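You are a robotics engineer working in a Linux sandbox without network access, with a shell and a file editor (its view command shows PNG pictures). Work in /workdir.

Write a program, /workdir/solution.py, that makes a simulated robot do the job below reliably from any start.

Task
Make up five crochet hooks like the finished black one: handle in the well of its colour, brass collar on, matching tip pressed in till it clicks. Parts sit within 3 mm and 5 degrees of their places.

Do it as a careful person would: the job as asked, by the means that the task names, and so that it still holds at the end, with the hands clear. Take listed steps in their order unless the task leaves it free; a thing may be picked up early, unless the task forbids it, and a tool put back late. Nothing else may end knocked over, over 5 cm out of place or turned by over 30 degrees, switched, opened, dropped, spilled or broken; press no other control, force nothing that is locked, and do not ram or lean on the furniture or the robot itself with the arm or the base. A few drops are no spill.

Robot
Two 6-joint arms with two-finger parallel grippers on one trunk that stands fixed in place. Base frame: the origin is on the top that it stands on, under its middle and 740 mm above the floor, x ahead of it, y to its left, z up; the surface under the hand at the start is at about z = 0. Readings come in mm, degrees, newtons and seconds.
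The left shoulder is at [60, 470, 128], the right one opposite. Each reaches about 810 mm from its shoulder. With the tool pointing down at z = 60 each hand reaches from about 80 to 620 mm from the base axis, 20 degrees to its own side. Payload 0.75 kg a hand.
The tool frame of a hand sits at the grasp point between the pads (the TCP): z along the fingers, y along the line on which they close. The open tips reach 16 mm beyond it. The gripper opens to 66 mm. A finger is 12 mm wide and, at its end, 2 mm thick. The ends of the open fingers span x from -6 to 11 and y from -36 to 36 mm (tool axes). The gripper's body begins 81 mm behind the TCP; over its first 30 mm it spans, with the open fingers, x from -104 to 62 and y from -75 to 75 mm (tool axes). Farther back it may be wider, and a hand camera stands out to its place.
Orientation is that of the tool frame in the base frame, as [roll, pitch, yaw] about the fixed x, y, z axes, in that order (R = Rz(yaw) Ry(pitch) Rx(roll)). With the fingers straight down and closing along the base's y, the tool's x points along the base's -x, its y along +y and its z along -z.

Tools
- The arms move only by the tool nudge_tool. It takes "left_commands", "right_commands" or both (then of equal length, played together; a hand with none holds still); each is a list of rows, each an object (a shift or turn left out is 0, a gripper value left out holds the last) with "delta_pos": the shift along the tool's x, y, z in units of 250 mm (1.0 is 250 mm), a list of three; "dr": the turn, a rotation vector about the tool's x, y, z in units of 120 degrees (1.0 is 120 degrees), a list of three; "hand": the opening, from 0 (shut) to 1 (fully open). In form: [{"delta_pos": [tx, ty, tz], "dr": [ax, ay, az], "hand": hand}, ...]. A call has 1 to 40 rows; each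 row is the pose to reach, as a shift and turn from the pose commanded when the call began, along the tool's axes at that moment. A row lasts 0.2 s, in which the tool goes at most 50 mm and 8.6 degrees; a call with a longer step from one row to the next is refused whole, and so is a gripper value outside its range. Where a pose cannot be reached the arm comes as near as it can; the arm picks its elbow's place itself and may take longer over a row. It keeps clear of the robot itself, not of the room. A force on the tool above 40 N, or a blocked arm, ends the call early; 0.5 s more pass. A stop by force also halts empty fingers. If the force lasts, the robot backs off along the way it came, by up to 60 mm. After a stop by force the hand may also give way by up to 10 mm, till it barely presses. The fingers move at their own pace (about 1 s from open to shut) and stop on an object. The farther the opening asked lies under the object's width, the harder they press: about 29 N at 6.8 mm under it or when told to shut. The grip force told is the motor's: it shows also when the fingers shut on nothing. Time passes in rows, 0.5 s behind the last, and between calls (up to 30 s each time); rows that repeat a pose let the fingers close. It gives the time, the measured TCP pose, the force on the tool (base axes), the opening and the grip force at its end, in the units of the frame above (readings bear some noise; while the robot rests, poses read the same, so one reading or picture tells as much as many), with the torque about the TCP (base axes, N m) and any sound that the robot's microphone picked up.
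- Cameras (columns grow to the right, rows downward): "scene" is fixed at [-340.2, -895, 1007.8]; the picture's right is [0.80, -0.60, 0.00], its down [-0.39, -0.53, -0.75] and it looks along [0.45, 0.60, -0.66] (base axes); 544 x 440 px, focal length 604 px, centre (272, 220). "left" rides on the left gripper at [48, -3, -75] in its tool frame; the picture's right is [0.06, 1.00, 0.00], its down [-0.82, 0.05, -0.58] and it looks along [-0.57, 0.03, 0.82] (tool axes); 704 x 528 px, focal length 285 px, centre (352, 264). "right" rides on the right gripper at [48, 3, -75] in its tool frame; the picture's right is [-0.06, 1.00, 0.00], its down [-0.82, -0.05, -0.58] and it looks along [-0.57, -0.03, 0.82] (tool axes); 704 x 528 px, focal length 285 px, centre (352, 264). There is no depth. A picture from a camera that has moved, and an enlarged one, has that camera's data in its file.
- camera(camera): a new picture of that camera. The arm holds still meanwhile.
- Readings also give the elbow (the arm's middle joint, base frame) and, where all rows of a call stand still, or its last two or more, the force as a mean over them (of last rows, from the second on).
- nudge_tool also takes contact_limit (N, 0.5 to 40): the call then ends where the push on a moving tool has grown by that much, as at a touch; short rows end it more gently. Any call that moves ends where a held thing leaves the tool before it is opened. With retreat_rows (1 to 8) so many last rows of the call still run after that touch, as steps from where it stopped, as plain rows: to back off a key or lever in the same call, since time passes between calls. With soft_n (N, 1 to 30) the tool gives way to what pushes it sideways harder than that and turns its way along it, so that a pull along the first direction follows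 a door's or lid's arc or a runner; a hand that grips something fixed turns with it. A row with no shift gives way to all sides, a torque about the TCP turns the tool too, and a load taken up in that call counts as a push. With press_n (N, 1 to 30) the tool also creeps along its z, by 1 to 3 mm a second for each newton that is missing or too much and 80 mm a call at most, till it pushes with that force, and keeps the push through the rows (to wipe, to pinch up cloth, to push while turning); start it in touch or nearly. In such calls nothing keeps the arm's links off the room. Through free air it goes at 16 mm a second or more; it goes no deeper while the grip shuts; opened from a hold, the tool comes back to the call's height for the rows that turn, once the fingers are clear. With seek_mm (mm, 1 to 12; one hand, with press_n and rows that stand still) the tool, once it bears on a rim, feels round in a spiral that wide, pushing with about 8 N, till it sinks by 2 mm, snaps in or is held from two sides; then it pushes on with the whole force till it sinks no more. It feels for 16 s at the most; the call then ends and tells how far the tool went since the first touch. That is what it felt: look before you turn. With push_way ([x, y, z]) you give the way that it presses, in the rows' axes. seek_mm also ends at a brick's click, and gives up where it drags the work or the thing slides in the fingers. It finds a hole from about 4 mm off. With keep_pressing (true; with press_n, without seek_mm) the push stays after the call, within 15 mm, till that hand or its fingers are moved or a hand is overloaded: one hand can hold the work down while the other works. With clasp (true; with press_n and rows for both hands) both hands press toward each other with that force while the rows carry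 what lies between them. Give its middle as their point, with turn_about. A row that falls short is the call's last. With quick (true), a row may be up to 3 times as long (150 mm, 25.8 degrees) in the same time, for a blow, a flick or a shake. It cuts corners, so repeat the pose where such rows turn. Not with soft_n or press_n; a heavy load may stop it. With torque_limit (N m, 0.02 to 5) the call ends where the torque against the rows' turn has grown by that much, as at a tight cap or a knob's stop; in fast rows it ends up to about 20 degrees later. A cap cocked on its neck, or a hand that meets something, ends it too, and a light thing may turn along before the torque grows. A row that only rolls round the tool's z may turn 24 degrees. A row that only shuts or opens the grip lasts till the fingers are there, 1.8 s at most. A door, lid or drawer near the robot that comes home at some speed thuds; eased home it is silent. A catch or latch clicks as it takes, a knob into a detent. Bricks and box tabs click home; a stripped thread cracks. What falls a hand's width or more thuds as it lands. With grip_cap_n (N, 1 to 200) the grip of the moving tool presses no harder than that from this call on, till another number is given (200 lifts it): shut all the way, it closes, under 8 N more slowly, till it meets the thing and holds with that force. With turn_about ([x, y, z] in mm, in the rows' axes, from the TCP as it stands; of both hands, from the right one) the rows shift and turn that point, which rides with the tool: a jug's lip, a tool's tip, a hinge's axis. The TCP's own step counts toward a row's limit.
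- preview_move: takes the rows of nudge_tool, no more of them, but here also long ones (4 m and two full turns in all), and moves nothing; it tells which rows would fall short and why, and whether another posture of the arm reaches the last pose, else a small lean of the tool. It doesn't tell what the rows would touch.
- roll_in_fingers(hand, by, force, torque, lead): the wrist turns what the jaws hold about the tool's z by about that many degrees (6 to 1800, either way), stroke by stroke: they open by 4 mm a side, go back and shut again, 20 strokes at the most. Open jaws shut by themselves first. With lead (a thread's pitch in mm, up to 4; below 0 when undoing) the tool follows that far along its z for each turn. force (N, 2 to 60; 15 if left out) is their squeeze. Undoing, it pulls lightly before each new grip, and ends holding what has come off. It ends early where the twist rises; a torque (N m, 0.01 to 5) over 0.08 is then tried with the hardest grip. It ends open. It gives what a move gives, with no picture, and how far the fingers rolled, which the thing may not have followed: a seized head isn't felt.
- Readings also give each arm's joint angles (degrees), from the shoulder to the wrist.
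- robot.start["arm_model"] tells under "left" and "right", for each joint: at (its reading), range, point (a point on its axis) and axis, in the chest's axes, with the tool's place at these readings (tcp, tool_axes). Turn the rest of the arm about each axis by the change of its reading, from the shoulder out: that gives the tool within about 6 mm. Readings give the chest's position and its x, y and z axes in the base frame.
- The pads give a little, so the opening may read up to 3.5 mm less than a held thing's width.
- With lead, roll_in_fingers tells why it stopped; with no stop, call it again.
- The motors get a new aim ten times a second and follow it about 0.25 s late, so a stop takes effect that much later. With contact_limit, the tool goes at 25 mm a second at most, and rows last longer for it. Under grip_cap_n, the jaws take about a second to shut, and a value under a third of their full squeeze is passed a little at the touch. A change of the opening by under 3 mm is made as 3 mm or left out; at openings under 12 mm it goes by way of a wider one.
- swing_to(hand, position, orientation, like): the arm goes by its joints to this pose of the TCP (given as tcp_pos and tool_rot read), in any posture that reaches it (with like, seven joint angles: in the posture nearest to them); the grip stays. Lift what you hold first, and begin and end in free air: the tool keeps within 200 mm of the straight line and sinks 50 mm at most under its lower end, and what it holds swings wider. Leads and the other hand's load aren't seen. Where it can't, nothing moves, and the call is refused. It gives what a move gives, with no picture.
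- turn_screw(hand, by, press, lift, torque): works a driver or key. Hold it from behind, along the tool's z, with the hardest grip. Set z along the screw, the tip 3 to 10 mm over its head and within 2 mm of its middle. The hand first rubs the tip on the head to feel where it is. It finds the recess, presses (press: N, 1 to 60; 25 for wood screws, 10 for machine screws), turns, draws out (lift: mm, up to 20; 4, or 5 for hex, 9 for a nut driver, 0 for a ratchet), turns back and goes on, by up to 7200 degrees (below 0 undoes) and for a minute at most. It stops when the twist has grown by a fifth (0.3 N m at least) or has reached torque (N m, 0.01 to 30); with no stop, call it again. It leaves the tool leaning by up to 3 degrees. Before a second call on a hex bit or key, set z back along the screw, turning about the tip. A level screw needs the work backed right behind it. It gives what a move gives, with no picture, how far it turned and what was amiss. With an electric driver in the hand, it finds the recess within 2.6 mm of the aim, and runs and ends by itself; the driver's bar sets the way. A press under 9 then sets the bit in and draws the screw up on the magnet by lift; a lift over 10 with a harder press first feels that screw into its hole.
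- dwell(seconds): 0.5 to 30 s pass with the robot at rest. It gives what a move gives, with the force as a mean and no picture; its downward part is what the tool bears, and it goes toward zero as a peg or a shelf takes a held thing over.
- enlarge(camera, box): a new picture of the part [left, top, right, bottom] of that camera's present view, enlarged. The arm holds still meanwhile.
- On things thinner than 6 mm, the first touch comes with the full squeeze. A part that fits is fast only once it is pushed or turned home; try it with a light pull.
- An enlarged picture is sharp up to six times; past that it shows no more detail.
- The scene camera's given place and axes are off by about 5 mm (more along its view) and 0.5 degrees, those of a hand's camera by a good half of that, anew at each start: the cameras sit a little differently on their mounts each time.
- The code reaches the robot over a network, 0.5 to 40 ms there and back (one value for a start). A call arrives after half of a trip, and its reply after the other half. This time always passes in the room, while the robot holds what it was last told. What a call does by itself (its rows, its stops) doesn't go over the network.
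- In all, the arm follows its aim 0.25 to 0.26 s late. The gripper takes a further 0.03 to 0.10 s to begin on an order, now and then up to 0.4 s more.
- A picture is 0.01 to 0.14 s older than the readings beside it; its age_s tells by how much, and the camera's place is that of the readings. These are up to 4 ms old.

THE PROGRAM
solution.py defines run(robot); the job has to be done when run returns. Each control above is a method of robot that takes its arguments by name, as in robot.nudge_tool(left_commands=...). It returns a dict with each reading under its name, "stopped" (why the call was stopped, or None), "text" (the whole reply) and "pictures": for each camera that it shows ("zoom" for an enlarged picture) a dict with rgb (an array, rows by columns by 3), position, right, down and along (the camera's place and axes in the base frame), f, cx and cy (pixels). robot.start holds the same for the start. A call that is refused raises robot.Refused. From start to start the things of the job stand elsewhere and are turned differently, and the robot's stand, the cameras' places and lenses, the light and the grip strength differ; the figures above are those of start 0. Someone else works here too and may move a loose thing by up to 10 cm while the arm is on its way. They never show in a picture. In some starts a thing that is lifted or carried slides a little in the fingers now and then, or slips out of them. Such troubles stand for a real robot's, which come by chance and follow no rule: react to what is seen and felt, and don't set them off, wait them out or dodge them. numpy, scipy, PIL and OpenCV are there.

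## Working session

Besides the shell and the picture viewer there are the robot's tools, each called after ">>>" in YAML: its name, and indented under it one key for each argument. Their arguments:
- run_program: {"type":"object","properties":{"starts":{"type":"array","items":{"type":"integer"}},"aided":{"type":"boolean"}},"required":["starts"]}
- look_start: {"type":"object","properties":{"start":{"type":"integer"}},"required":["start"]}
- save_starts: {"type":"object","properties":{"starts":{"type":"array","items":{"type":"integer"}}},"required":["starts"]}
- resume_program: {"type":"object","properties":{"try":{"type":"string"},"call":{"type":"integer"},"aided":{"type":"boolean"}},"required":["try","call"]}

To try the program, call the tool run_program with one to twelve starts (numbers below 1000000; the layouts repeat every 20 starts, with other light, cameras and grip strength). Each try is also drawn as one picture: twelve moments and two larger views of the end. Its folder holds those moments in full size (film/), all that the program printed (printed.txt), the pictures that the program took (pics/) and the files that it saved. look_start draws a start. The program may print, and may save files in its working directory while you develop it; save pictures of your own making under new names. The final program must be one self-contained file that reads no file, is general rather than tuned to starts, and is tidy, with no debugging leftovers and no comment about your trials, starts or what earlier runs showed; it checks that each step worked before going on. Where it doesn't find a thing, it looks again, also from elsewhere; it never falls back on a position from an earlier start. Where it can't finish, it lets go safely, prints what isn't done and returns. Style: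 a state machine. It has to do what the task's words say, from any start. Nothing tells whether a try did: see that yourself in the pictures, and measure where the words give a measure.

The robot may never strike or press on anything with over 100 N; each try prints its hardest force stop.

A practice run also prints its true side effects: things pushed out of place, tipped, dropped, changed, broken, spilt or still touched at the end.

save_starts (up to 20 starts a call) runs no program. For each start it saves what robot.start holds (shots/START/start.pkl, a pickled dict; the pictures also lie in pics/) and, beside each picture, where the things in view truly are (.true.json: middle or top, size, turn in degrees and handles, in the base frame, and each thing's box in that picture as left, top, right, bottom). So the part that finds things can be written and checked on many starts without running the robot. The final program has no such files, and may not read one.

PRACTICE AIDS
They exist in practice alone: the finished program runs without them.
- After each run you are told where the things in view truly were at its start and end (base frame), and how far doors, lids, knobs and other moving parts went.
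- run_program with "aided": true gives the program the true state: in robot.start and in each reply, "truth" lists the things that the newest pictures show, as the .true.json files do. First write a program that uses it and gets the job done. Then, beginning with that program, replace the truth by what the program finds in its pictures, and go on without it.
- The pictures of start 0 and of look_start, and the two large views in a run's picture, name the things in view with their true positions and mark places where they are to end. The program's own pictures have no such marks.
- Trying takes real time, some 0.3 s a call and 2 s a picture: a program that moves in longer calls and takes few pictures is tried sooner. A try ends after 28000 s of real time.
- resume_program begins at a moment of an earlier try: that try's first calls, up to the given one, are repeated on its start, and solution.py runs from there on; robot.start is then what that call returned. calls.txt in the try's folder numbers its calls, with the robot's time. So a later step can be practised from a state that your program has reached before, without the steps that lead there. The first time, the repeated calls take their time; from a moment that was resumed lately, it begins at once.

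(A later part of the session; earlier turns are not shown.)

```bash
cd /workdir; ls; ls dev; wc -l src/*; cat src/10_geometry.py src/20_arm.py
```

```text
dev
pics
runs
shots
solution.py
src
start0
a1.py
a2.py
base.py
build.sh
c1.py
c2.py
c3.py
c4.py
c5.py
core.py
dbg.py
e1.py
e2.py
e3.py
e4.py
e5.py
e6.py
e7.py
e8.py
e9.py
ed.py
ent.py
f1.py
f2.py
f3.py
f4.py
f5.py
f6.py
g1.py
g2.py
h1.py
h10.py
h2.py
h3.py
h4.py
h5.py
h6.py
h7.py
h8.py
h9.py
ins.py
k1.py
k10.py
k11.py
k12.py
k13.py
k14.py
k15.py
k2.py
k3.py
k4.py
k5.py
k6.py
k7.py
k8.py
k9.py
kin.py
lay.pkl
lint.py
load.py
mont.py
old_sysid.py
only.py
plot.py
res.pkl
skip.py
src_023
sum.py
t1.py
t2.py
vis0.py
   95 src/10_geometry.py
  326 src/20_arm.py
  189 src/30_vision.py
  164 src/40_things.py
  351 src/50_world.py
  517 src/60_job.py
 1642 total
"""Make up five crochet hooks: handle into its well, collar on, tip pressed home.

The hand cameras measure everything against edge models of the stand, the two boards and the
parts. The same pictures keep a calibration of each arm up to date. Lengths are in mm, angles in
radians unless a name or a comment says degrees.
"""
import itertools

import cv2
import numpy as np
from scipy.spatial import ConvexHull

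UP = np.array([0.0, 0.0, 1.0])
DEG = np.pi / 180


class Trouble(Exception):
    """A step did not work out; the state machine decides how to go on."""


# ---------------------------------------------------------------- geometry

def norm(v):
    return np.linalg.norm(v, axis=-1)


def unit(v):
    v = np.asarray(v, float)
    return v / np.maximum(norm(v), 1e-9)[..., None]


def rotation(vector):
    return cv2.Rodrigues(np.array(vector, float))[0]


def rotation_vector(R):
    return cv2.Rodrigues(np.ascontiguousarray(R, float))[0].ravel()


def spin(axis, angle):
    """Rotation matrices about the x, y or z axis (0, 1, 2), for one angle or many."""
    R = np.zeros(np.shape(angle) + (3, 3))
    i, j = (axis + 1) % 3, (axis + 2) % 3
    R[..., axis, axis] = 1
    R[..., i, i] = R[..., j, j] = np.cos(angle)
    R[..., j, i] = np.sin(angle)
    R[..., i, j] = -np.sin(angle)
    return R


def pose(R=np.eye(3), p=(0, 0, 0)):
    T = np.eye(4)
    T[:3, :3], T[:3, 3] = R, p
    return T


def inverse(T):
    return pose(T[:3, :3].T, -T[:3, :3].T @ T[:3, 3])


def twist(x):
    return pose(rotation(x[3:]), x[:3])


def shifted(T, by):
    return pose(T[:3, :3], T[:3, 3] + by)


def carry(T, points):
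    return np.asarray(points, float) @ T[:3, :3].T + T[:3, 3]


def pointing(heading, lean=0.0):
    """The tool's axes with the fingers down, leaning forward along the heading."""
    return spin(2, heading) @ spin(1, np.pi - lean)


def bearing(v):
    return np.arctan2(v[1], v[0])


def angle_between(a, b):
    return np.arccos(np.clip(unit(a) @ unit(b), -1, 1))


def aligning(a, b):
    """The smallest rotation that takes direction a to direction b."""
    return rotation(unit(np.cross(a, b) + [1e-12, 0, 0]) * angle_between(a, b))


def grid(half_x, half_y, step):
    """Level shifts that cover a rectangle."""
    xs, ys = (np.arange(-int(h / step), int(h / step) + 1) * step for h in (half_x, half_y))
    return np.stack(np.meshgrid(xs, ys, [0.0]), -1).reshape(-1, 3)


# ---------------------------------------------------------------- the arms

class Chain:
    """Kinematics of one arm: waist, shoulder, elbow, forearm roll, wrist pitch, tool roll."""

    LOW = np.array([-165, -70, 20, -150, 12, -168]) * DEG
    HIGH = np.array([165, 76, 155, 150, 120, 168]) * DEG
    STOPS = np.array([[-173, -88, 9, -170, 4, -173], [173, 80, 164, 170, 125, 173]]) * DEG

    def __init__(self, start, side):
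        model = start["arm_model"][side]
        points = np.array([model["point"][i] for i in (1, 3, 5)] + [model["tcp"]])
        self.shoulder = points[0] + start["chest position"]
        self.upper, self.fore, self.hand = norm(np.diff(points, axis=0))

    def links(self, q):
        """Forearm axes, tool axes, elbow, wrist and TCP, for one posture or many."""
        waist = spin(2, q[..., 0])
        forearm = waist @ spin(1, q[..., 1] + q[..., 2]) @ spin(2, q[..., 3])
        tool = forearm @ spin(1, q[..., 4]) @ spin(2, q[..., 5])
        elbow = self.shoulder + self.upper * (waist @ spin(1, q[..., 1]))[..., 2]
        wrist = elbow + self.fore * forearm[..., 2]
        return forearm, tool, elbow, wrist, wrist + self.hand * tool[..., 2]

    def forward(self, q):
        _, tool, _, _, tcp = self.links(q)
        return pose(tool, tcp)

    def solve(self, T):
        d = T[:3, 3] - self.hand * T[:3, 2] - self.shoulder
        cosine = (d @ d - self.upper ** 2 - self.fore ** 2) / (2 * self.upper * self.fore)
        elbow = np.arccos(np.clip(cosine, -1, 1))
        shoulder = np.arctan2(norm(d[:2]), d[2]) - np.arctan2(
            self.fore * np.sin(elbow), self.upper + self.fore * np.cos(elbow))
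        R = (spin(2, bearing(d)) @ spin(1, shoulder + elbow)).T @ T[:3, :3]
        return np.array([bearing(d), shoulder, elbow, np.arctan2(R[1, 2], R[0, 2]),
                         np.arccos(np.clip(R[2, 2], -1, 1)), np.arctan2(R[2, 1], -R[2, 0])])

    def slack(self, q):
        """How far the posture is inside the joints' working range."""
        return min((q - self.LOW).min(), (self.HIGH - q).min())

    def jacobian(self, q):
        """The TCP's twist per joint, and each joint's share of the arm's weight."""
        forearm, tool, elbow, wrist, tcp = self.links(q)
        level = spin(2, q[0])[:, 1]
        axes = np.array([UP, level, level, forearm[:, 2], forearm[:, 1], tool[:, 2]])
        pivots = np.array([self.shoulder, self.shoulder, elbow, wrist, wrist, wrist])
        masses = ((0.8, (self.shoulder + elbow) / 2, 2), (0.7, (elbow + wrist) / 2, 3),
                  (0.8, (wrist + tcp) / 2 - 10 * tool[:, 0], 5))
        load = sum(mass * (np.cross(UP, centre - pivots) * axes).sum(1) * (np.arange(6) < joints)
                   for mass, centre, joints in masses) / 100
        return np.vstack([np.cross(axes, tcp - pivots).T, axes.T]), load


class Friction:
    """Learns how far each joint comes to rest from its command, by the way it last moved."""

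    def __init__(self):
        self.value = np.c_[np.array([0, -0.33, 0.26, 0, 0.13, 0]) * DEG, np.ones(6)]
        self.cover = np.tile(np.diag([(0.2 * DEG) ** 2, 0.15 ** 2]), (6, 1, 1))

    @staticmethod
    def terms(load, way):
        half = np.array([0.11, 0.14 * abs(load[1]), 0.31, 0.08, 0.16, 0.12]) * DEG
        return np.stack([np.ones(6), half * (np.array([0, 1.7, 0, 0, 0, 0]) - way)], 1)

    def lag(self, load, way):
        return (self.terms(load, way) * self.value).sum(1)

    def learn(self, load, way, lag, pushed):
        for j, h in enumerate(self.terms(load, way)):
            if pushed[j]:
                self.cover[j] += np.diag([(0.08 * DEG) ** 2, 0.02 ** 2])
                gain = self.cover[j] @ h / (h @ self.cover[j] @ h + (0.13 * DEG) ** 2)
                self.value[j] += gain * (lag[j] - h @ self.value[j])
                self.value[j, 1] = np.clip(self.value[j, 1], 0.5, 1.8)
                self.cover[j] -= np.outer(gain, h @ self.cover[j])


class Belief:
    """Mean and covariance of the arms' calibration and of the fixtures' places."""

    def __init__(self):
        self.mean, self.cover = np.zeros(0), np.zeros((0, 0))

    def add(self, spread):
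        slots = len(self.mean) + np.arange(len(spread))
        self.mean = np.r_[self.mean, np.zeros(len(spread))]
        self.cover = np.pad(self.cover, (0, len(spread)))
        self.loosen(slots, spread)
        return slots

    def loosen(self, slots, spread):
        self.cover[slots, slots] += np.square(spread)

    def fade(self, slots, keep, spread):
        self.mean[slots] *= keep
        self.cover[slots] *= keep
        self.cover[:, slots] *= keep
        self.loosen(slots, np.sqrt(1 - keep ** 2) * spread)


class Arm:
    """One arm: its readings, where its fingers truly are, and moves that allow for friction."""

    FULL_OPENING = 66.0
    LOCAL_ERROR = np.array([0.9, 0.9, 0.9, 0.005, 0.005, 0.005])
    STIFFNESS = np.array([100, 280, 227, 78, 40, 10]) * 1000.0  # of the joints, N mm per radian
    SCATTER = np.array([0.1, 0.1, 0.15, 0.14, 0.16, 0.2]) * DEG  # of a joint that sticks and slips
    TOLERANCE = np.array([0.5, 0.5, 1.3, 0.8 * DEG, 0.8 * DEG, 2.5 * DEG])

    def __init__(self, robot, side, belief):
        self.robot, self.side, self.belief = robot, side, belief
        self.chain, self.friction = Chain(robot.start, side), Friction()
        self.offsets = belief.add([0.03] * 6)
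        self.sags = belief.add([1e-5, 0.002, 0.004, 0.007, 0.004, 1e-5])
        self.tool = belief.add([1.0, 1.0, 1.0, 0.006, 0.006, 0.006])
        self.local = belief.add(self.LOCAL_ERROR)
        self.q = self.held = None
        self.heard = []
        self.take(robot.start)
        self.aim = self.chain.forward(self.q)
        self.way, self.tension, self.synced = np.zeros(6), np.zeros(6), False
        self.read_mount = inverse(self.aim) @ camera_pose(robot.start["pictures"][side])
        self.mount = self.read_mount

    def take(self, reply):
        roll, pitch, yaw = np.array(reply[self.side + "_tool_rot"]) * DEG
        self.reply = reply
        self.opening = float(reply[self.side + "_grip_width"])
        self.read(pose(spin(2, yaw) @ spin(1, pitch) @ spin(0, roll), reply[self.side + "_tcp_pos"]))

    def read(self, T):
        q = self.chain.solve(T)
        if self.q is not None:
            way = norm(self.chain.forward(self.q)[:3, 3] - T[:3, 3]) + 150 * norm(q - self.q)
            self.belief.fade(self.local, np.exp(-way / 250), self.LOCAL_ERROR)
        self.q = q

    def bend(self, q, mean):
        return mean[self.offsets] + mean[self.sags] * self.chain.jacobian(q)[1]

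    def place(self, mean=None):
        """Where the fingers truly are."""
        mean = self.belief.mean if mean is None else mean
        return (self.chain.forward(self.q + self.bend(self.q, mean))
                @ twist(mean[self.tool] + mean[self.local]))

    def sensitivity(self, mean):
        """The fingers' twist, in base axes, per value of the belief."""
        jacobian, load = self.chain.jacobian(self.q + self.bend(self.q, mean))
        H = np.zeros((6, len(mean)))
        H[:, self.offsets], H[:, self.sags] = jacobian, jacobian * load
        H[:, self.tool] = H[:, self.local] = np.kron(np.eye(2), self.place(mean)[:3, :3])
        return H

    def posture(self, T):
        """The joint readings at which the fingers truly are at T."""
        mean = self.belief.mean
        q = self.chain.solve(T @ inverse(twist(mean[self.tool] + mean[self.local])))
        return q - self.bend(q - mean[self.offsets], mean)

    def reach(self, T):
        """The posture for T. Where the joints' stops forbid it, the hand leans outward."""
        across = unit(np.cross(T[:3, 3] - self.chain.shoulder, UP))
        for lean in np.arange(0, 45, 1.5) * DEG:
            q = self.posture(pose(rotation(across * lean) @ T[:3, :3], T[:3, 3]))
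            allowed = np.clip(q, *self.chain.STOPS)
            if np.abs(allowed - q)[:5].max() < 0.2 * DEG:
                return allowed
        raise Trouble("out of reach")

    def send(self, aims, opening=None, **options):
        """Play tool poses as rows. Returns False if the call ended early."""
        for first in range(0, len(aims), 20):
            rows = []
            for T in aims[first:first + 20]:
                step = inverse(self.aim) @ T
                rows.append({"delta_pos": (step[:3, 3] / 250).tolist(),
                             "dr": (rotation_vector(step[:3, :3]) / (120 * DEG)).tolist()})
                if opening is not None:
                    rows[-1]["hand"] = opening / self.FULL_OPENING
            self.take(self.robot.nudge_tool(**{self.side + "_commands": rows}, **options))
            self.aim = T
            self.heard += [line for line in self.reply["text"].splitlines() if line.startswith("heard")]
            if self.reply["stopped"] or "out of reach" in self.reply["text"]:
                self.lose_aim()
                return False
        return True

    def lose_aim(self):
        """After a stop the robot commands the measured pose; the next sync makes that exact."""
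        self.aim, self.tension, self.synced = self.chain.forward(self.q), np.zeros(6), False

    def sync(self):
        """In free air, command the present aim in absolute terms, so that it is known exactly."""
        if not self.synced:
            R = self.aim[:3, :3]
            angles = np.array([np.arctan2(R[2, 1], R[2, 2]), -np.arcsin(R[2, 0]), np.arctan2(R[1, 0], R[0, 0])])
            try:
                self.take(self.robot.swing_to(hand=self.side, position=self.aim[:3, 3].tolist(),
                                              orientation=(angles / DEG).tolist(),
                                              like=list(self.reply[self.side + "_joint angles"])))
                self.synced = not self.reply["stopped"]
            except self.robot.Refused:
                pass

    def follow(self, postures, pace=32.0, opening=None, learn=True, tension=0.0):
        """Go through postures (as read), at most `pace` mm a row, taking up the joints' play.

        `tension` is how far the last command lies beyond the last posture, to press on something.
        """
        aims, q, command = [], self.q, self.chain.solve(self.aim)
        for goal in postures:
            pushed = np.abs(goal - q) > 0.03 * DEG
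            self.way = np.where(pushed, np.sign(goal - q), self.way)
            for point, speed, extra in ((q, 40.0, self.tension), (goal, pace, tension)):
                load = self.chain.jacobian(point)[1]
                wanted = np.where(pushed, point - self.friction.lag(load, self.way), command - self.tension) + extra
                aims += self.between(command, wanted, speed, point is goal)
                command, self.tension = wanted, extra + np.zeros(6)
            q = goal
        aims += [self.chain.forward(command)] * (2 + (not aims))
        done = self.send(aims, opening)
        if done and learn:
            self.friction.learn(load, self.way, self.q - command, pushed)
        return done

    def between(self, a, b, pace, eased):
        """Rows from one commanded posture to the next; long stretches start and end gently."""
        _, tool, _, _, tcp = self.chain.links(np.linspace(a, b, 9))
        turns = [norm(rotation_vector(R.T @ S)) for R, S in zip(tool, tool[1:])]
        rows = 8 * max(norm(np.diff(tcp, axis=0)).max() / pace, max(turns) / (7 * DEG))
        if rows < 0.005:
            return []
        speeds = np.ones(int(np.ceil(rows)))
        if eased and rows > 1.5:
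            speeds = np.r_[0.3, 0.6, speeds[1:], 0.6, 0.3]
        return [self.chain.forward(a + (b - a) * s) for s in np.cumsum(speeds) / speeds.sum()]

    def slide(self, T, pace=10.0, **options):
        """Move the fingers to T along a straight line."""
        here = self.place()
        turn = rotation_vector(T[:3, :3] @ here[:3, :3].T)
        shift = T[:3, 3] - here[:3, 3]
        count = int(norm(shift) / 15) + 1
        return self.follow([self.reach(pose(rotation(turn * s) @ here[:3, :3], here[:3, 3] + shift * s))
                            for s in np.arange(1, count + 1) / count], pace, **options)

    def rise(self, by):
        return self.slide(shifted(self.place(), by * UP), learn=False)

    def levers(self, point):
        """The twist per joint of a point that is given in the tool frame."""
        jacobian = self.chain.jacobian(self.q + self.bend(self.q, self.belief.mean))[0]
        jacobian[:3] += np.cross(jacobian[3:].T, self.place()[:3, :3] @ point).T
        return jacobian

    def firmness(self):
        """Newtons per mm with which the hand presses down on what stops it."""
        return self.STIFFNESS[1] / self.levers(np.zeros(3))[2, 1] ** 2

    def inch(self, T, point, push=None, joints=(1, 1, 1, 1, 1, 1)):
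        """One fine move that brings a point of the tool toward its place in T.

        Every joint that moves adds its scatter, the more if it turns back, so few are used.
        With `push` it is a step down onto something, pressing by so many N more than the step does.
        """
        here, levers, sinking = self.place(), self.levers(point), push is not None
        error = np.r_[carry(T, point) - carry(here, point), rotation_vector(T[:3, :3] @ here[:3, :3].T)]
        sizes = norm((levers / self.TOLERANCE[:, None]).T)
        tolerance = self.TOLERANCE * [1, 1, 0.3 if sinking else 1, 1, 1, 1]
        A, b = levers / tolerance[:, None], error / tolerance

        def option(used):
            B = A * used
            change = np.linalg.solve(B.T @ B + np.diag((0.05 * sizes) ** 2), B.T @ b)
            scatter = self.SCATTER * np.where(change * self.way > 0, 1, [1.2, 3, 1.5, 1.2, 1.2, 1])
            risk = sizes * np.hypot(scatter * used, 0.05 * change)
            return norm(A @ change - b) ** 2 + risk @ risk, change

        options = [option(np.array(used)) for used in itertools.product(*(range(1 + j) for j in joints))][1:]
        tension = 0.0
        if sinking:
            options = [(cost, change) for cost, change in options if change[1] > 0.04 * DEG] or options
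            tension = -np.maximum(push - np.array([4, 0, 4, 4, 4, 4]), 0) * levers[2] / self.STIFFNESS
        change = min(options, key=lambda o: o[0])[1]
        return self.follow([np.clip(self.q + change, *self.chain.STOPS)], 6.0, learn=not sinking, tension=tension)

    def settle(self, T, point, within, rounds=4):
        """Come down to T, and correct until a point of the tool is within so many mm sideways."""
        for _ in range(rounds):
            error = carry(self.place(), point) - carry(T, point)
            if norm(error[:2]) < within and -4 < error[2] < within + 0.8:
                return
            far = norm(error) > 14 or norm(rotation_vector(T[:3, :3].T @ self.place()[:3, :3])) > 8 * DEG
            if not (self.slide(shifted(T, UP)) if far else self.inch(T, point)):
                raise Trouble("the arm was stopped")

    def relax(self):
        """Take all force out of the joints, so that the hand stays put when it lets go."""
        self.way, self.tension = np.zeros(6), np.zeros(6)
        command = self.q - self.friction.lag(self.chain.jacobian(self.q)[1], self.way)
        self.send(self.between(self.chain.solve(self.aim), command, 20.0, False) + [self.chain.forward(command)])

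    def grip(self, opening):
        self.send([self.aim] * 4, opening)

    def balls(self, q, opening, held=None):
        """Spheres (centres per posture, radii) around the hand, what it holds, and the arm."""
        hand = [(0, y, -95, 22) for y in (-58, -35, -12, 12, 35, 58)]
        hand += [(44, 0, -90, 21), (-48, 0, -115, 25), (-90, 0, -118, 29), (0, 0, -135, 40),
                 (0, 0, -180, 40)]
        for x, out, z, radius in ((3, 1.5, 11, 5), (2, 3.5, 1, 8), (1, 7, -14, 12), (-9, 13, -36, 13),
                                  (6, 13, -36, 13), (-14, 15, -57, 15), (14, 15, -57, 15)):
            hand += [(x, side * (opening / 2 + out), z, radius) for side in (-1, 1)]
        hand = np.array(hand + ([] if held is None else list(held)), float)
        _, tool, elbow, wrist, tcp = self.chain.links(q + self.bend(q[0], self.belief.mean))
        along = np.linspace(0, 1, 6)[:, None]
        centres = [tcp[:, None] + hand[:, :3] @ tool.transpose(0, 2, 1),
                   elbow[:, None] + along * (wrist - elbow)[:, None],
                   self.chain.shoulder + along * (elbow - self.chain.shoulder)[:, None]]
        return np.concatenate(centres, 1), np.r_[hand[:, 3], [42] * 6, [55] * 6]
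```

```bash
cd /workdir; cat src/60_job.py
```

```text
# ---------------------------------------------------------------- the job

PAD = np.array([2.9, 0.0, 11.0])  # where the pads hold a part, in the tool frame
DEPTHS = {"handle": WELL_DEPTH, "collar": 11.3, "tip": STEM}  # from a part's mouth down to its seat
CATCH = 4.3  # how far above its seat a tip rests before it is pressed
FLIP = pose(spin(0, np.pi), 12 * UP)  # a collar is the same from either end
TURNS = np.arange(0, 360, 15) * DEG
SURVEY = ((290, 150), (290, -450), (290, -130), (290, -290), (290, 10), (290, 290), (380, -450),
          (380, -130), (380, 150), (200, -130), (200, -400), (200, 150))
TABLE = tuple(itertools.product((140, 300, 460), range(-660, 530, 170)))
PATIENCE = 10  # setbacks with one part before it is left alone


class Goal:
    """Where a part goes: its seat on a fixture, how deep that lies, and its hook unless it is only parked."""

    def __init__(self, fixture, seat, depth, colour=None):
        self.fixture, self.seat, self.depth, self.colour = fixture, np.array(seat, float), depth, colour

    def place(self, turn=0.0):
        return self.fixture.place() @ pose(spin(2, turn), self.seat)

    def point(self):
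        return self.place()[:3, 3]

    def turns(self, part):
        """How a part may be turned about its axis here: the notches all face like the black one."""
        return TURNS[:1] if self.colour and part.kind == "tip" else TURNS


class Move:
    """One transfer: an arm takes a part with a grasp (the tool's pose in the part's frame) to a goal."""

    def __init__(self, arm, part, grasp, goal, cost):
        self.arm, self.part, self.grasp, self.goal, self.cost = arm, part, grasp, goal, cost
        self.opening = part.width + 17
        self.turn, self.tries = 0.0, 0


def grasps(part, lean):
    """The grasps all round a part in which the fingers lean by so many degrees from its axis."""
    return [pose(R, part.hold * UP - R @ PAD) for R in pointing(TURNS, lean * DEG)]


class Job:
    """The state machine. Each state is a method that returns the next state."""

    def __init__(self, robot):
        self.robot, self.world = robot, World(robot)
        self.hooks = {colour: {} for colour in COLOURS}
        self.spares = {kind: [] for kind in SEATS}  # places where parts have stood
        self.spots = iter(SURVEY)
        self.move, self.known_strains = None, {}
        self.troubles = 0

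    def run(self):
        state = self.start
        while state:
            try:
                self.world.note('STATE', state.__name__, self.move and (self.move.arm.side, str(self.move.part)))
                state = state()
            except (Trouble, self.robot.Refused) as trouble:
                print(f"{state.__name__}: {trouble}")
                self.world.note('TROUBLE', trouble)
                self.troubles += 1
                state = self.recover if self.troubles < 60 else self.finish

    # ------------------------------------------------------------ states

    def start(self):
        """Find each camera's place on its hand."""
        for arm in self.world.arms:
            arm.mount, share = calibrate_mount(self.robot.start["pictures"][arm.side], arm.read_mount, arm.opening)
            self.world.note('mount', share)
        return self.choose

    def survey(self):
        """Look from the next spot for the stand and the two boards, and for the parts on a board."""
        world, spot = self.world, next(self.spots, None)
        if spot is None:
            print("not found:", ", ".join(fixture.name for fixture in world.fixtures if not fixture.found))
            return self.finish
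        arm, shot = self.look_at(spot)
        for fixture in (world.stand, world.tray, world.rack):
            if fixture.found or not world.fix(arm, shot, fixture, (np.array(spot), (130, 170))):
                continue
            if fixture is not world.stand:
                centre = fixture.place()[:3, 3]
                close = world.zoom(arm, shot, [centre + 40 * UP])
                for part in self.missing():
                    if self.home(part) is fixture:
                        world.hunt(close, part, centre, 130, fixture)
            if fixture is world.tray:
                world.face_tips()
        return self.choose

    def search(self):
        """Look for a missing part where it was last, or else at the next nearest spot of the table."""
        world, part = self.world, self.missing()[0]
        last = (self.home(part).place()[:3, 3] if part.last is None else part.last)[:2]
        spots = [last, *sorted(TABLE, key=lambda spot: norm(spot - last))]
        part.searches += 1
        if part.searches > len(spots):
            print(f"cannot find the {part}")
            part.setbacks = PATIENCE
        else:
            spot = spots[part.searches - 1]
            arm, shot = self.look_at(spot)
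            world.hunt(world.zoom(arm, shot, [[*spot, 0]]), part, spot, 130)
        return self.choose

    def choose(self):
        """Plan the next transfer: first the handles, then the collars, then the tips."""
        self.move, self.known_strains = None, {}
        if not all(fixture.found for fixture in self.world.fixtures):
            return self.survey
        if self.missing():
            return self.search
        for kind in SEATS:
            moves = []
            for part, goal in self.tasks(kind):
                moves += self.options(part, goal)
                if moves and kind != "handle":
                    break
            if moves:
                self.move = move = min(moves, key=lambda m: m.cost)
                self.world.note('plan', move.arm.side, move.part, move.goal.colour, move.cost, move.grasp[:3, 2])
                return self.approach
        return self.finish

    def approach(self):
        """Bring the open fingers around the part, measuring it on the way down."""
        world, move = self.world, self.move
        arm, part = move.arm, move.part
        self.make_room(arm)
        top = part.length - part.hold + 5 if part.upright() else 15
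        world.travel(arm, shifted(part.place() @ move.grasp, (top + 35) * UP), move.opening)
        for height in (top + 8, 6, 0):
            shot = world.look(arm)
            close = world.zoom(arm, shot, part.ends()) if part.kind == "tip" else shot
            if not world.refit(close, part, 3.0, around=20):
                part.lose()
                if not world.hunt(shot, part, part.last, 110):
                    world.blanks.append(part.last)
                raise Trouble(f"the {part} is not where it was")
            arm.settle(shifted(part.place() @ move.grasp, height * UP), PAD, 2.5 if height else 1.0)
        return self.take

    def take(self):
        """Shut the fingers and lift the part clear. A tip that is in its handle already is pressed again."""
        world, move = self.world, self.move
        arm, part = move.arm, move.part
        arm.grip(0)
        if not part.width - 4 < arm.opening < part.width + 1.5:
            arm.grip(move.opening)
            raise Trouble(f"missed the {part}")
        spares = self.spares[part.kind]
        if part.holder is self.home(part) and part.upright():
            if all(norm(spare.seat - part.local[:3, 3]) > 15 for spare in spares):
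                spares.append(Goal(part.holder, part.local[:3, 3], max(round(BOARD_TOP - part.local[2, 3], 1), 0)))
        local = inverse(arm.place()) @ part.place()
        local = local @ FLIP if local[2, 2] > 0 else local
        R = aligning(local[:3, 2], local[:3, 2] * [1, 0, 1]) @ local[:3, :3]
        part.holder, part.local = arm, pose(R, carry(local, part.hold * UP) * [1, 0, 1] - part.hold * R[:, 2])
        arm.held, arm.heard, world.blanks = part, [], []
        if part.pressings:
            return self.press
        if not arm.rise(32):
            raise Trouble(f"could not lift the {part}")
        self.measure_held()
        return self.carry

    def carry(self):
        """Take the part over its mouth, or to a spare place if the way it is held does not suit."""
        move = self.move
        arm, part = move.arm, move.part
        grasp = inverse(part.local)
        suits = not move.goal.colour or move.tries < 8 and (part.facing_known or part.setbacks > 4)
        for goal in [move.goal] * suits + self.free_spares(part):
            cost, turn = min((self.strain(arm, part, goal.place(turn), grasp, 0), turn) for turn in goal.turns(part))
            if cost < np.inf:
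                part.setbacks += goal is not move.goal
                move.goal, move.turn = goal, turn
                self.world.travel(arm, self.over_seat(goal.depth + 42))
                return self.line_up
        return self.lay_down

    def line_up(self):
        """Come down in steps to just over the mouth, measuring the part and the mouth."""
        world, move = self.world, self.move
        arm, part, goal = move.arm, move.part, move.goal
        for height in (20, 7):
            before = part.local
            close = self.measure_held()
            change = inverse(before) @ part.local
            if norm(change[:3, 3]) > 6 or norm(rotation_vector(change[:3, :3])) > 5 * DEG:
                raise Trouble(f"the {part} has moved in the fingers")
            handle = self.handle_below()
            if handle and angle_between(close.eye - handle.ends()[1], UP) > 13 * DEG:  # else the part hides it
                handle.put(shifted(goal.place(), -SEATS[part.kind] * UP), world.stand)
                if not world.refit(close, handle, 0.4):
                    raise Trouble(f"cannot see the {handle}")
            arm.settle(self.over_seat(goal.depth + height), part.local[:3, 3], 1.5)
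        world.look(arm)
        return self.enter if goal.depth > 3 else self.insert

    def enter(self):
        """Step down into the mouth. A part that lands on the rim is lifted and aimed anew, in a spiral."""
        move = self.move
        arm, part, depth = move.arm, move.part, move.goal.depth
        aside = 0.35 * np.sqrt(max(move.tries - 1, 0)) * spin(2, 2.4 * move.tries)[:, 0]
        arm.settle(shifted(self.over_seat(depth + 2), aside), part.local[:3, 3], 0.6, 6)
        push = 0
        for _ in range(8):
            self.world.note('left', part.place()[:3, 3] - self.seat(), 'enter', push, part.place()[:2, 2] / DEG)
            if self.height() < depth - 3.5:
                return self.insert
            if push > (6 if self.height() < depth - 1.7 else 0):
                break
            push += 3 * (not self.sink(np.clip(10 / arm.firmness(), 2.5, 6.5), aside, push))
        move.tries += 1
        if move.tries % 8 == 0:
            raise Trouble(f"the {part} does not go in")
        again = move.tries % 2
        arm.rise(depth + (7 if again else 30) - self.height())
        return self.enter if again else self.line_up

    def insert(self):
        """Lower the part to its seat, or a tip to its catch, pressing lightly where it sticks."""
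        arm, part = self.move.arm, self.move.part
        catches = part.kind == "tip" and self.move.goal.colour
        rest, push, aside = CATCH if catches else 0.4, 0, self.aside()
        for _ in range(24):
            left = self.height() - rest
            if left < 1 or push > 13:
                break
            step = min(left, 2.5 if push else np.clip(14 / arm.firmness(), 3.0, 7.0))
            push = max(push - 3, 0) if self.sink(step, aside, push) else push + 3
            self.world.note('left', part.place()[:3, 3] - self.seat(), push, part.place()[:2, 2] / DEG)
        if self.height() > rest + 4:
            raise Trouble(f"the {part} is stuck on its way in")
        return self.press if catches else self.release

    def press(self):
        """Push the tip straight down, harder and harder, until it snaps in."""
        arm, part = self.move.arm, self.move.part
        aside = self.aside()
        part.pressings += 1
        for push in (8, 12, 15, 18, 21, 24, 27, 27):
            if self.snapped() or self.height() < -12:
                break
            self.sink(1.0, aside, push)
            self.world.note('pressed', push, part.place()[:3, 3] - self.seat(), part.place()[:2, 2] / DEG, arm.heard)
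        return self.release

    def release(self):
        """Open the fingers and draw the hand up clear of the part."""
        move = self.move
        arm, part, goal = move.arm, move.part, move.goal
        loose = part.kind == "tip" and goal.colour and not self.snapped()
        there = pose(goal.place(move.turn)[:3, :3], self.seat() + CATCH * bool(loose) * UP)
        arm.relax()
        arm.grip(move.opening - 3)
        arm.held = None
        part.put(there, goal.fixture)
        arm.rise(part.length - part.hold + 25)
        return self.check

    def check(self):
        """See that the part sits in its place. A tip must also have snapped in."""
        world, move = self.world, self.move
        arm, part, goal = move.arm, move.part, move.goal
        shot = world.zoom(arm, world.look(arm), part.ends())
        if not world.refit(shot, part, 1.0 if goal.depth else 3.0) and not self.snapped():
            part.lose()
            raise Trouble(f"the {part} is not in its place")
        if goal.colour and part.kind == "tip" and not self.snapped():
            if part.pressings < 3:
                raise Trouble(f"the {part} has not snapped in")
            print(f"no snap was heard from the {part}")
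        if goal.colour:
            self.hooks[goal.colour][part.kind], part.fitted = part, True
        return self.choose

    def recover(self):
        """Get clear of the trouble, see what the hand still holds, and go on from there."""
        move = self.move
        if not move:
            for arm in self.world.arms:
                arm.rise(max(0, 230 - arm.place()[2, 3]))
            return self.choose
        arm, part = move.arm, move.part
        part.setbacks += 1
        if arm.held:
            arm.grip(0)
            over_mouth = norm(self.aside()) < 5 and self.height() < move.goal.depth + 25
            if self.snapped() or not self.holds(arm) and over_mouth:
                return self.release
            if not self.holds(arm):
                arm.held = None
                part.lose()
            elif part.pressings:
                return self.release
        if not arm.held:
            self.move = None
        arm.rise(np.clip(200 - arm.place()[2, 3], 0, 35))
        if not arm.held:
            return self.choose
        self.measure_held()
        return self.carry if part.setbacks < PATIENCE and move.tries < 24 else self.lay_down

    def lay_down(self):
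        """Set the part in hand down on a clear spot of the table, to be taken anew."""
        part = self.move.part
        self.let_go(self.move.arm)
        raise Trouble(f"had to lay the {part} down")

    def finish(self):
        """Let go, take the hands clear and say what is not done."""
        for arm in self.world.arms:
            try:
                if arm.held:
                    self.let_go(arm)
                self.park(arm)
            except (Trouble, self.robot.Refused) as trouble:
                print(f"the {arm.side} hand is not parked: {trouble}")
        for colour, hook in self.hooks.items():
            for kind in SEATS:
                if kind not in hook:
                    print(f"not done: the {kind} of the {colour} hook")

    # ------------------------------------------------------------ planning

    def home(self, part):
        return self.world.rack if part.kind == "handle" else self.world.tray

    def missing(self):
        parts = (*self.world.handles.values(), *self.world.tips.values(), *self.world.collars)
        return [part for part in parts if part.local is None and part.setbacks < PATIENCE]

    def free_spares(self, part):
        others = [other.place()[:3, 3] for other in self.world.parts() if other.holder not in self.world.arms]
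        return [spare for spare in self.spares[part.kind] if norm(np.array(others) - spare.point()).min() > 15]

    def tasks(self, kind):
        """The parts of a kind that can go on next, each with its goal."""
        world = self.world
        for colour, hook in reversed(self.hooks.items()):
            if len(hook) == list(SEATS).index(kind):
                seat = world.stand.wells[colour] + (SEATS[kind] - WELL_DEPTH) * UP
                for part in {"handle": [world.handles[colour]], "collar": world.collars, "tip": [world.tips[colour]]}[kind]:
                    if not part.fitted and part.setbacks < PATIENCE:
                        yield part, Goal(world.stand, seat, DEPTHS[kind], colour)

    def options(self, part, goal):
        """The moves that take a part to its goal, or to a spare place from where it can get there."""
        arms = self.world.arms
        moves = [move for arm in arms for move in self.plan(arm, part, part.place(), goal)]
        for spare in self.free_spares(part) if min([m.cost for m in moves] + [np.inf]) > 7 else []:
            onward = [move.cost for arm in arms for move in self.plan(arm, part, spare.place(), goal)]
            for arm in arms if onward else []:
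                for move in self.plan(arm, part, part.place(), spare):
                    move.cost += 6 + min(onward)
                    moves.append(move)
        return moves

    def plan(self, arm, part, T, goal):
        """The easiest move, if there is any, by which an arm takes a part from pose T to the goal."""
        if max(norm(point[:2] - arm.chain.shoulder[:2]) for point in (T[:3, 3], goal.point())) > 760:
            return []
        if T[2, 2] > 0.8:
            leans = (0, 12, 22, 30, 36) if part.kind == "handle" else (0, 12, 22)
        else:
            leans = (-45, 45, -55, 55) if part.kind == "handle" or not goal.colour else ()
        ends = [np.eye(4), FLIP] if part.kind == "collar" else [np.eye(4)]
        best = []
        for lean in leans:
            if best and 2 * (lean / 22) ** 2 > best[0].cost:
                break
            takes = np.array([self.strains(arm, part, T @ end, lean) for end in ends])
            if takes.min() < np.inf:
                sets = self.strains(arm, part, goal.place(), lean)
                costs = takes + (sets.min() if len(goal.turns(part)) > 1 else sets + 0.7 * np.cos(TURNS))
                end, turn = np.unravel_index(costs.argmin(), costs.shape)
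                if costs.min() < (best[0].cost if best else np.inf):
                    best = [Move(arm, part, ends[end] @ grasps(part, lean)[turn], goal, costs.min())]
        return best

    def strains(self, arm, part, T, lean):
        key = arm.side, part.kind, part.width, T.tobytes(), lean
        if key not in self.known_strains:
            self.known_strains[key] = np.array([self.strain(arm, part, T, grasp) for grasp in grasps(part, lean)])
        return self.known_strains[key]

    def strain(self, arm, part, T, grasp, margin=1):
        """How awkward it is to work with a grasp on a part at pose T; infinite if it can't be done."""
        world, tool = self.world, T @ grasp
        if tool[2, 2] > -0.4 or abs(tool[2, 1]) > 0.15:
            return np.inf
        postures = np.array([arm.posture(shifted(tool, height * UP)) for height in (0, 14, 30, 48, 68)])
        if min(arm.chain.slack(q) for q in postures) < (margin - 1) * 4 * DEG:
            return np.inf
        near = [other for other in world.parts() if other is part or norm(other.place()[:2, 3] - T[:2, 3]) < 8]
        gap = world.clearance(arm, postures, part.width + 17, but=near, other_arm=False)
        if gap[0] < 2 * margin - 1.5 or gap[1:].min() < 3 * margin + 1:
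            return np.inf
        elbow, (roll, pitch, turn) = postures[:, 2].min() / DEG, np.abs(postures[0, 3:]) / DEG
        lean = angle_between(grasp[:3, 2], -UP) / DEG
        along_stand = world.stand.covers(T[:3, 3]) * (tool[:3, 1] @ world.stand.place()[:3, 1]) ** 4
        return (max(0, 14 - gap[1:].min()) * 0.6 + (max(0, 60 - elbow) / 14) ** 2 + (roll / 45) ** 2
                + max(0, 35 - pitch) / 8 + (turn / 110) ** 2 + (lean / 22) ** 2 + 2 * along_stand)

    # ------------------------------------------------------------ shared moves

    def look_at(self, spot):
        """Look down on a spot of the table with the nearer hand."""
        world = self.world
        arm = world.left if spot[1] > 0 else world.right
        heading = bearing(np.array(spot) - arm.chain.shoulder[:2])
        for back in range(0, 400, 20):
            T = pose(pointing(heading, min(back, 150) / 10 * DEG), [*spot, 260] - back * spin(2, heading)[:, 0])
            if arm.chain.slack(arm.posture(T)) > 0:
                break
        self.make_room(arm)
        world.travel(arm, T, arm.FULL_OPENING)
        return arm, world.look(arm)

    def park(self, arm):
        home = arm.chain.shoulder * [0, 1.1, 0] + [330, 0, 270]
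        if norm(arm.place()[:3, 3] - home) > 40:
            self.world.travel(arm, pose(pointing(0), home))

    def make_room(self, arm):
        self.park(self.world.arms[arm is self.world.left])

    def let_go(self, arm):
        """Lower what a hand holds onto a clear spot of the table until it rests, then open and rise."""
        world, part = self.world, arm.held
        spots = [pose(pointing(angle), arm.chain.shoulder * [1, 1, 0] + reach * spin(2, angle)[:, 0] + 30 * UP)
                 for angle in np.arange(-60, 61, 10) * DEG for reach in (250, 320, 390)]
        room = world.clearance(arm, np.array([arm.reach(shifted(T, 110 * UP)) for T in spots]), 40,
                               [(0, 0, 60, 40), (0, 0, 110, 30)])
        spot = max(zip(spots, room), key=lambda s: min(s[1], 0) - 0.02 * norm(s[0][:2, 3] - [300, -150]))[0]
        world.travel(arm, shifted(spot, 110 * UP))
        for _ in range(24):
            height = arm.place()[2, 3]
            if not arm.rise(-6) or height - arm.place()[2, 3] < 2:
                break
        arm.relax()
        arm.grip(part.width + 17)
        arm.held = None
        part.lose()
        arm.rise(80)

    # ------------------------------------------------------------ the part in hand

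    @staticmethod
    def holds(arm):
        return arm.opening > 1.5

    def snapped(self):
        move = self.move
        return move.part.kind == "tip" and any("snap" in sound or "click" in sound for sound in move.arm.heard)

    def handle_below(self):
        part, goal = self.move.part, self.move.goal
        return self.hooks[goal.colour]["handle"] if goal.colour and part.kind != "handle" else None

    def seat(self):
        """Where the foot of the part in hand is to end."""
        handle, move = self.handle_below(), self.move
        return carry(handle.place(), SEATS[move.part.kind] * UP) if handle else move.goal.point()

    def height(self):
        return self.move.part.place()[2, 3] - self.seat()[2]

    def aside(self):
        return (self.move.part.place()[:3, 3] - self.seat()) * [1, 1, 0]

    def over_seat(self, height):
        """The tool's pose that has the part in hand upright, at a height over its seat.

        A collar or a tip is lowered by the shoulder alone, so it starts with a lean that this undoes.
        """
        move, axis = self.move, UP
        if move.part.kind != "handle":
            out = (self.seat() - move.arm.chain.shoulder) * [1, 1, 0]
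            axis = UP - out * (min(height, move.goal.depth + 2) - 3) / (out @ out)
        R = aligning(UP, axis) @ move.goal.place(move.turn)[:3, :3]
        return pose(R, self.seat() + height * UP) @ inverse(move.part.local)

    def sink(self, step, aside, push):
        """Lower the part by a step, keeping its foot so far aside from the seat. False if it stalls."""
        arm, part, height = self.move.arm, self.move.part, self.height()
        joints = (1, 1, 1, 1, 1, 1) if part.kind == "handle" else (1, 1, 0, 1, 1, 0)
        free = arm.inch(shifted(self.over_seat(height - step), aside), part.local[:3, 3], push, joints)
        if not self.holds(arm) or not free:
            raise Trouble(f"the hand with the {part} was stopped")
        return height - self.height() > 0.3 * step

    def measure_held(self):
        """Measure how the part sits in the fingers. Returns the enlarged shot."""
        world, arm, part = self.world, self.move.arm, self.move.part
        if not self.holds(arm):
            raise Trouble(f"lost the {part}")
        foot, top = part.ends()
        close = world.zoom(arm, world.look(arm), [foot + 30 * unit(foot - top), top])
        world.refit_held(close, part, arm.place() @ pose(p=PAD))
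        if part.kind == "tip":
            world.find_notch(close, part)
        world.note('held', part, carry(part.local, part.hold * UP), part.local[:3, 2])
        return close


def run(robot):
    Job(robot).run()
```

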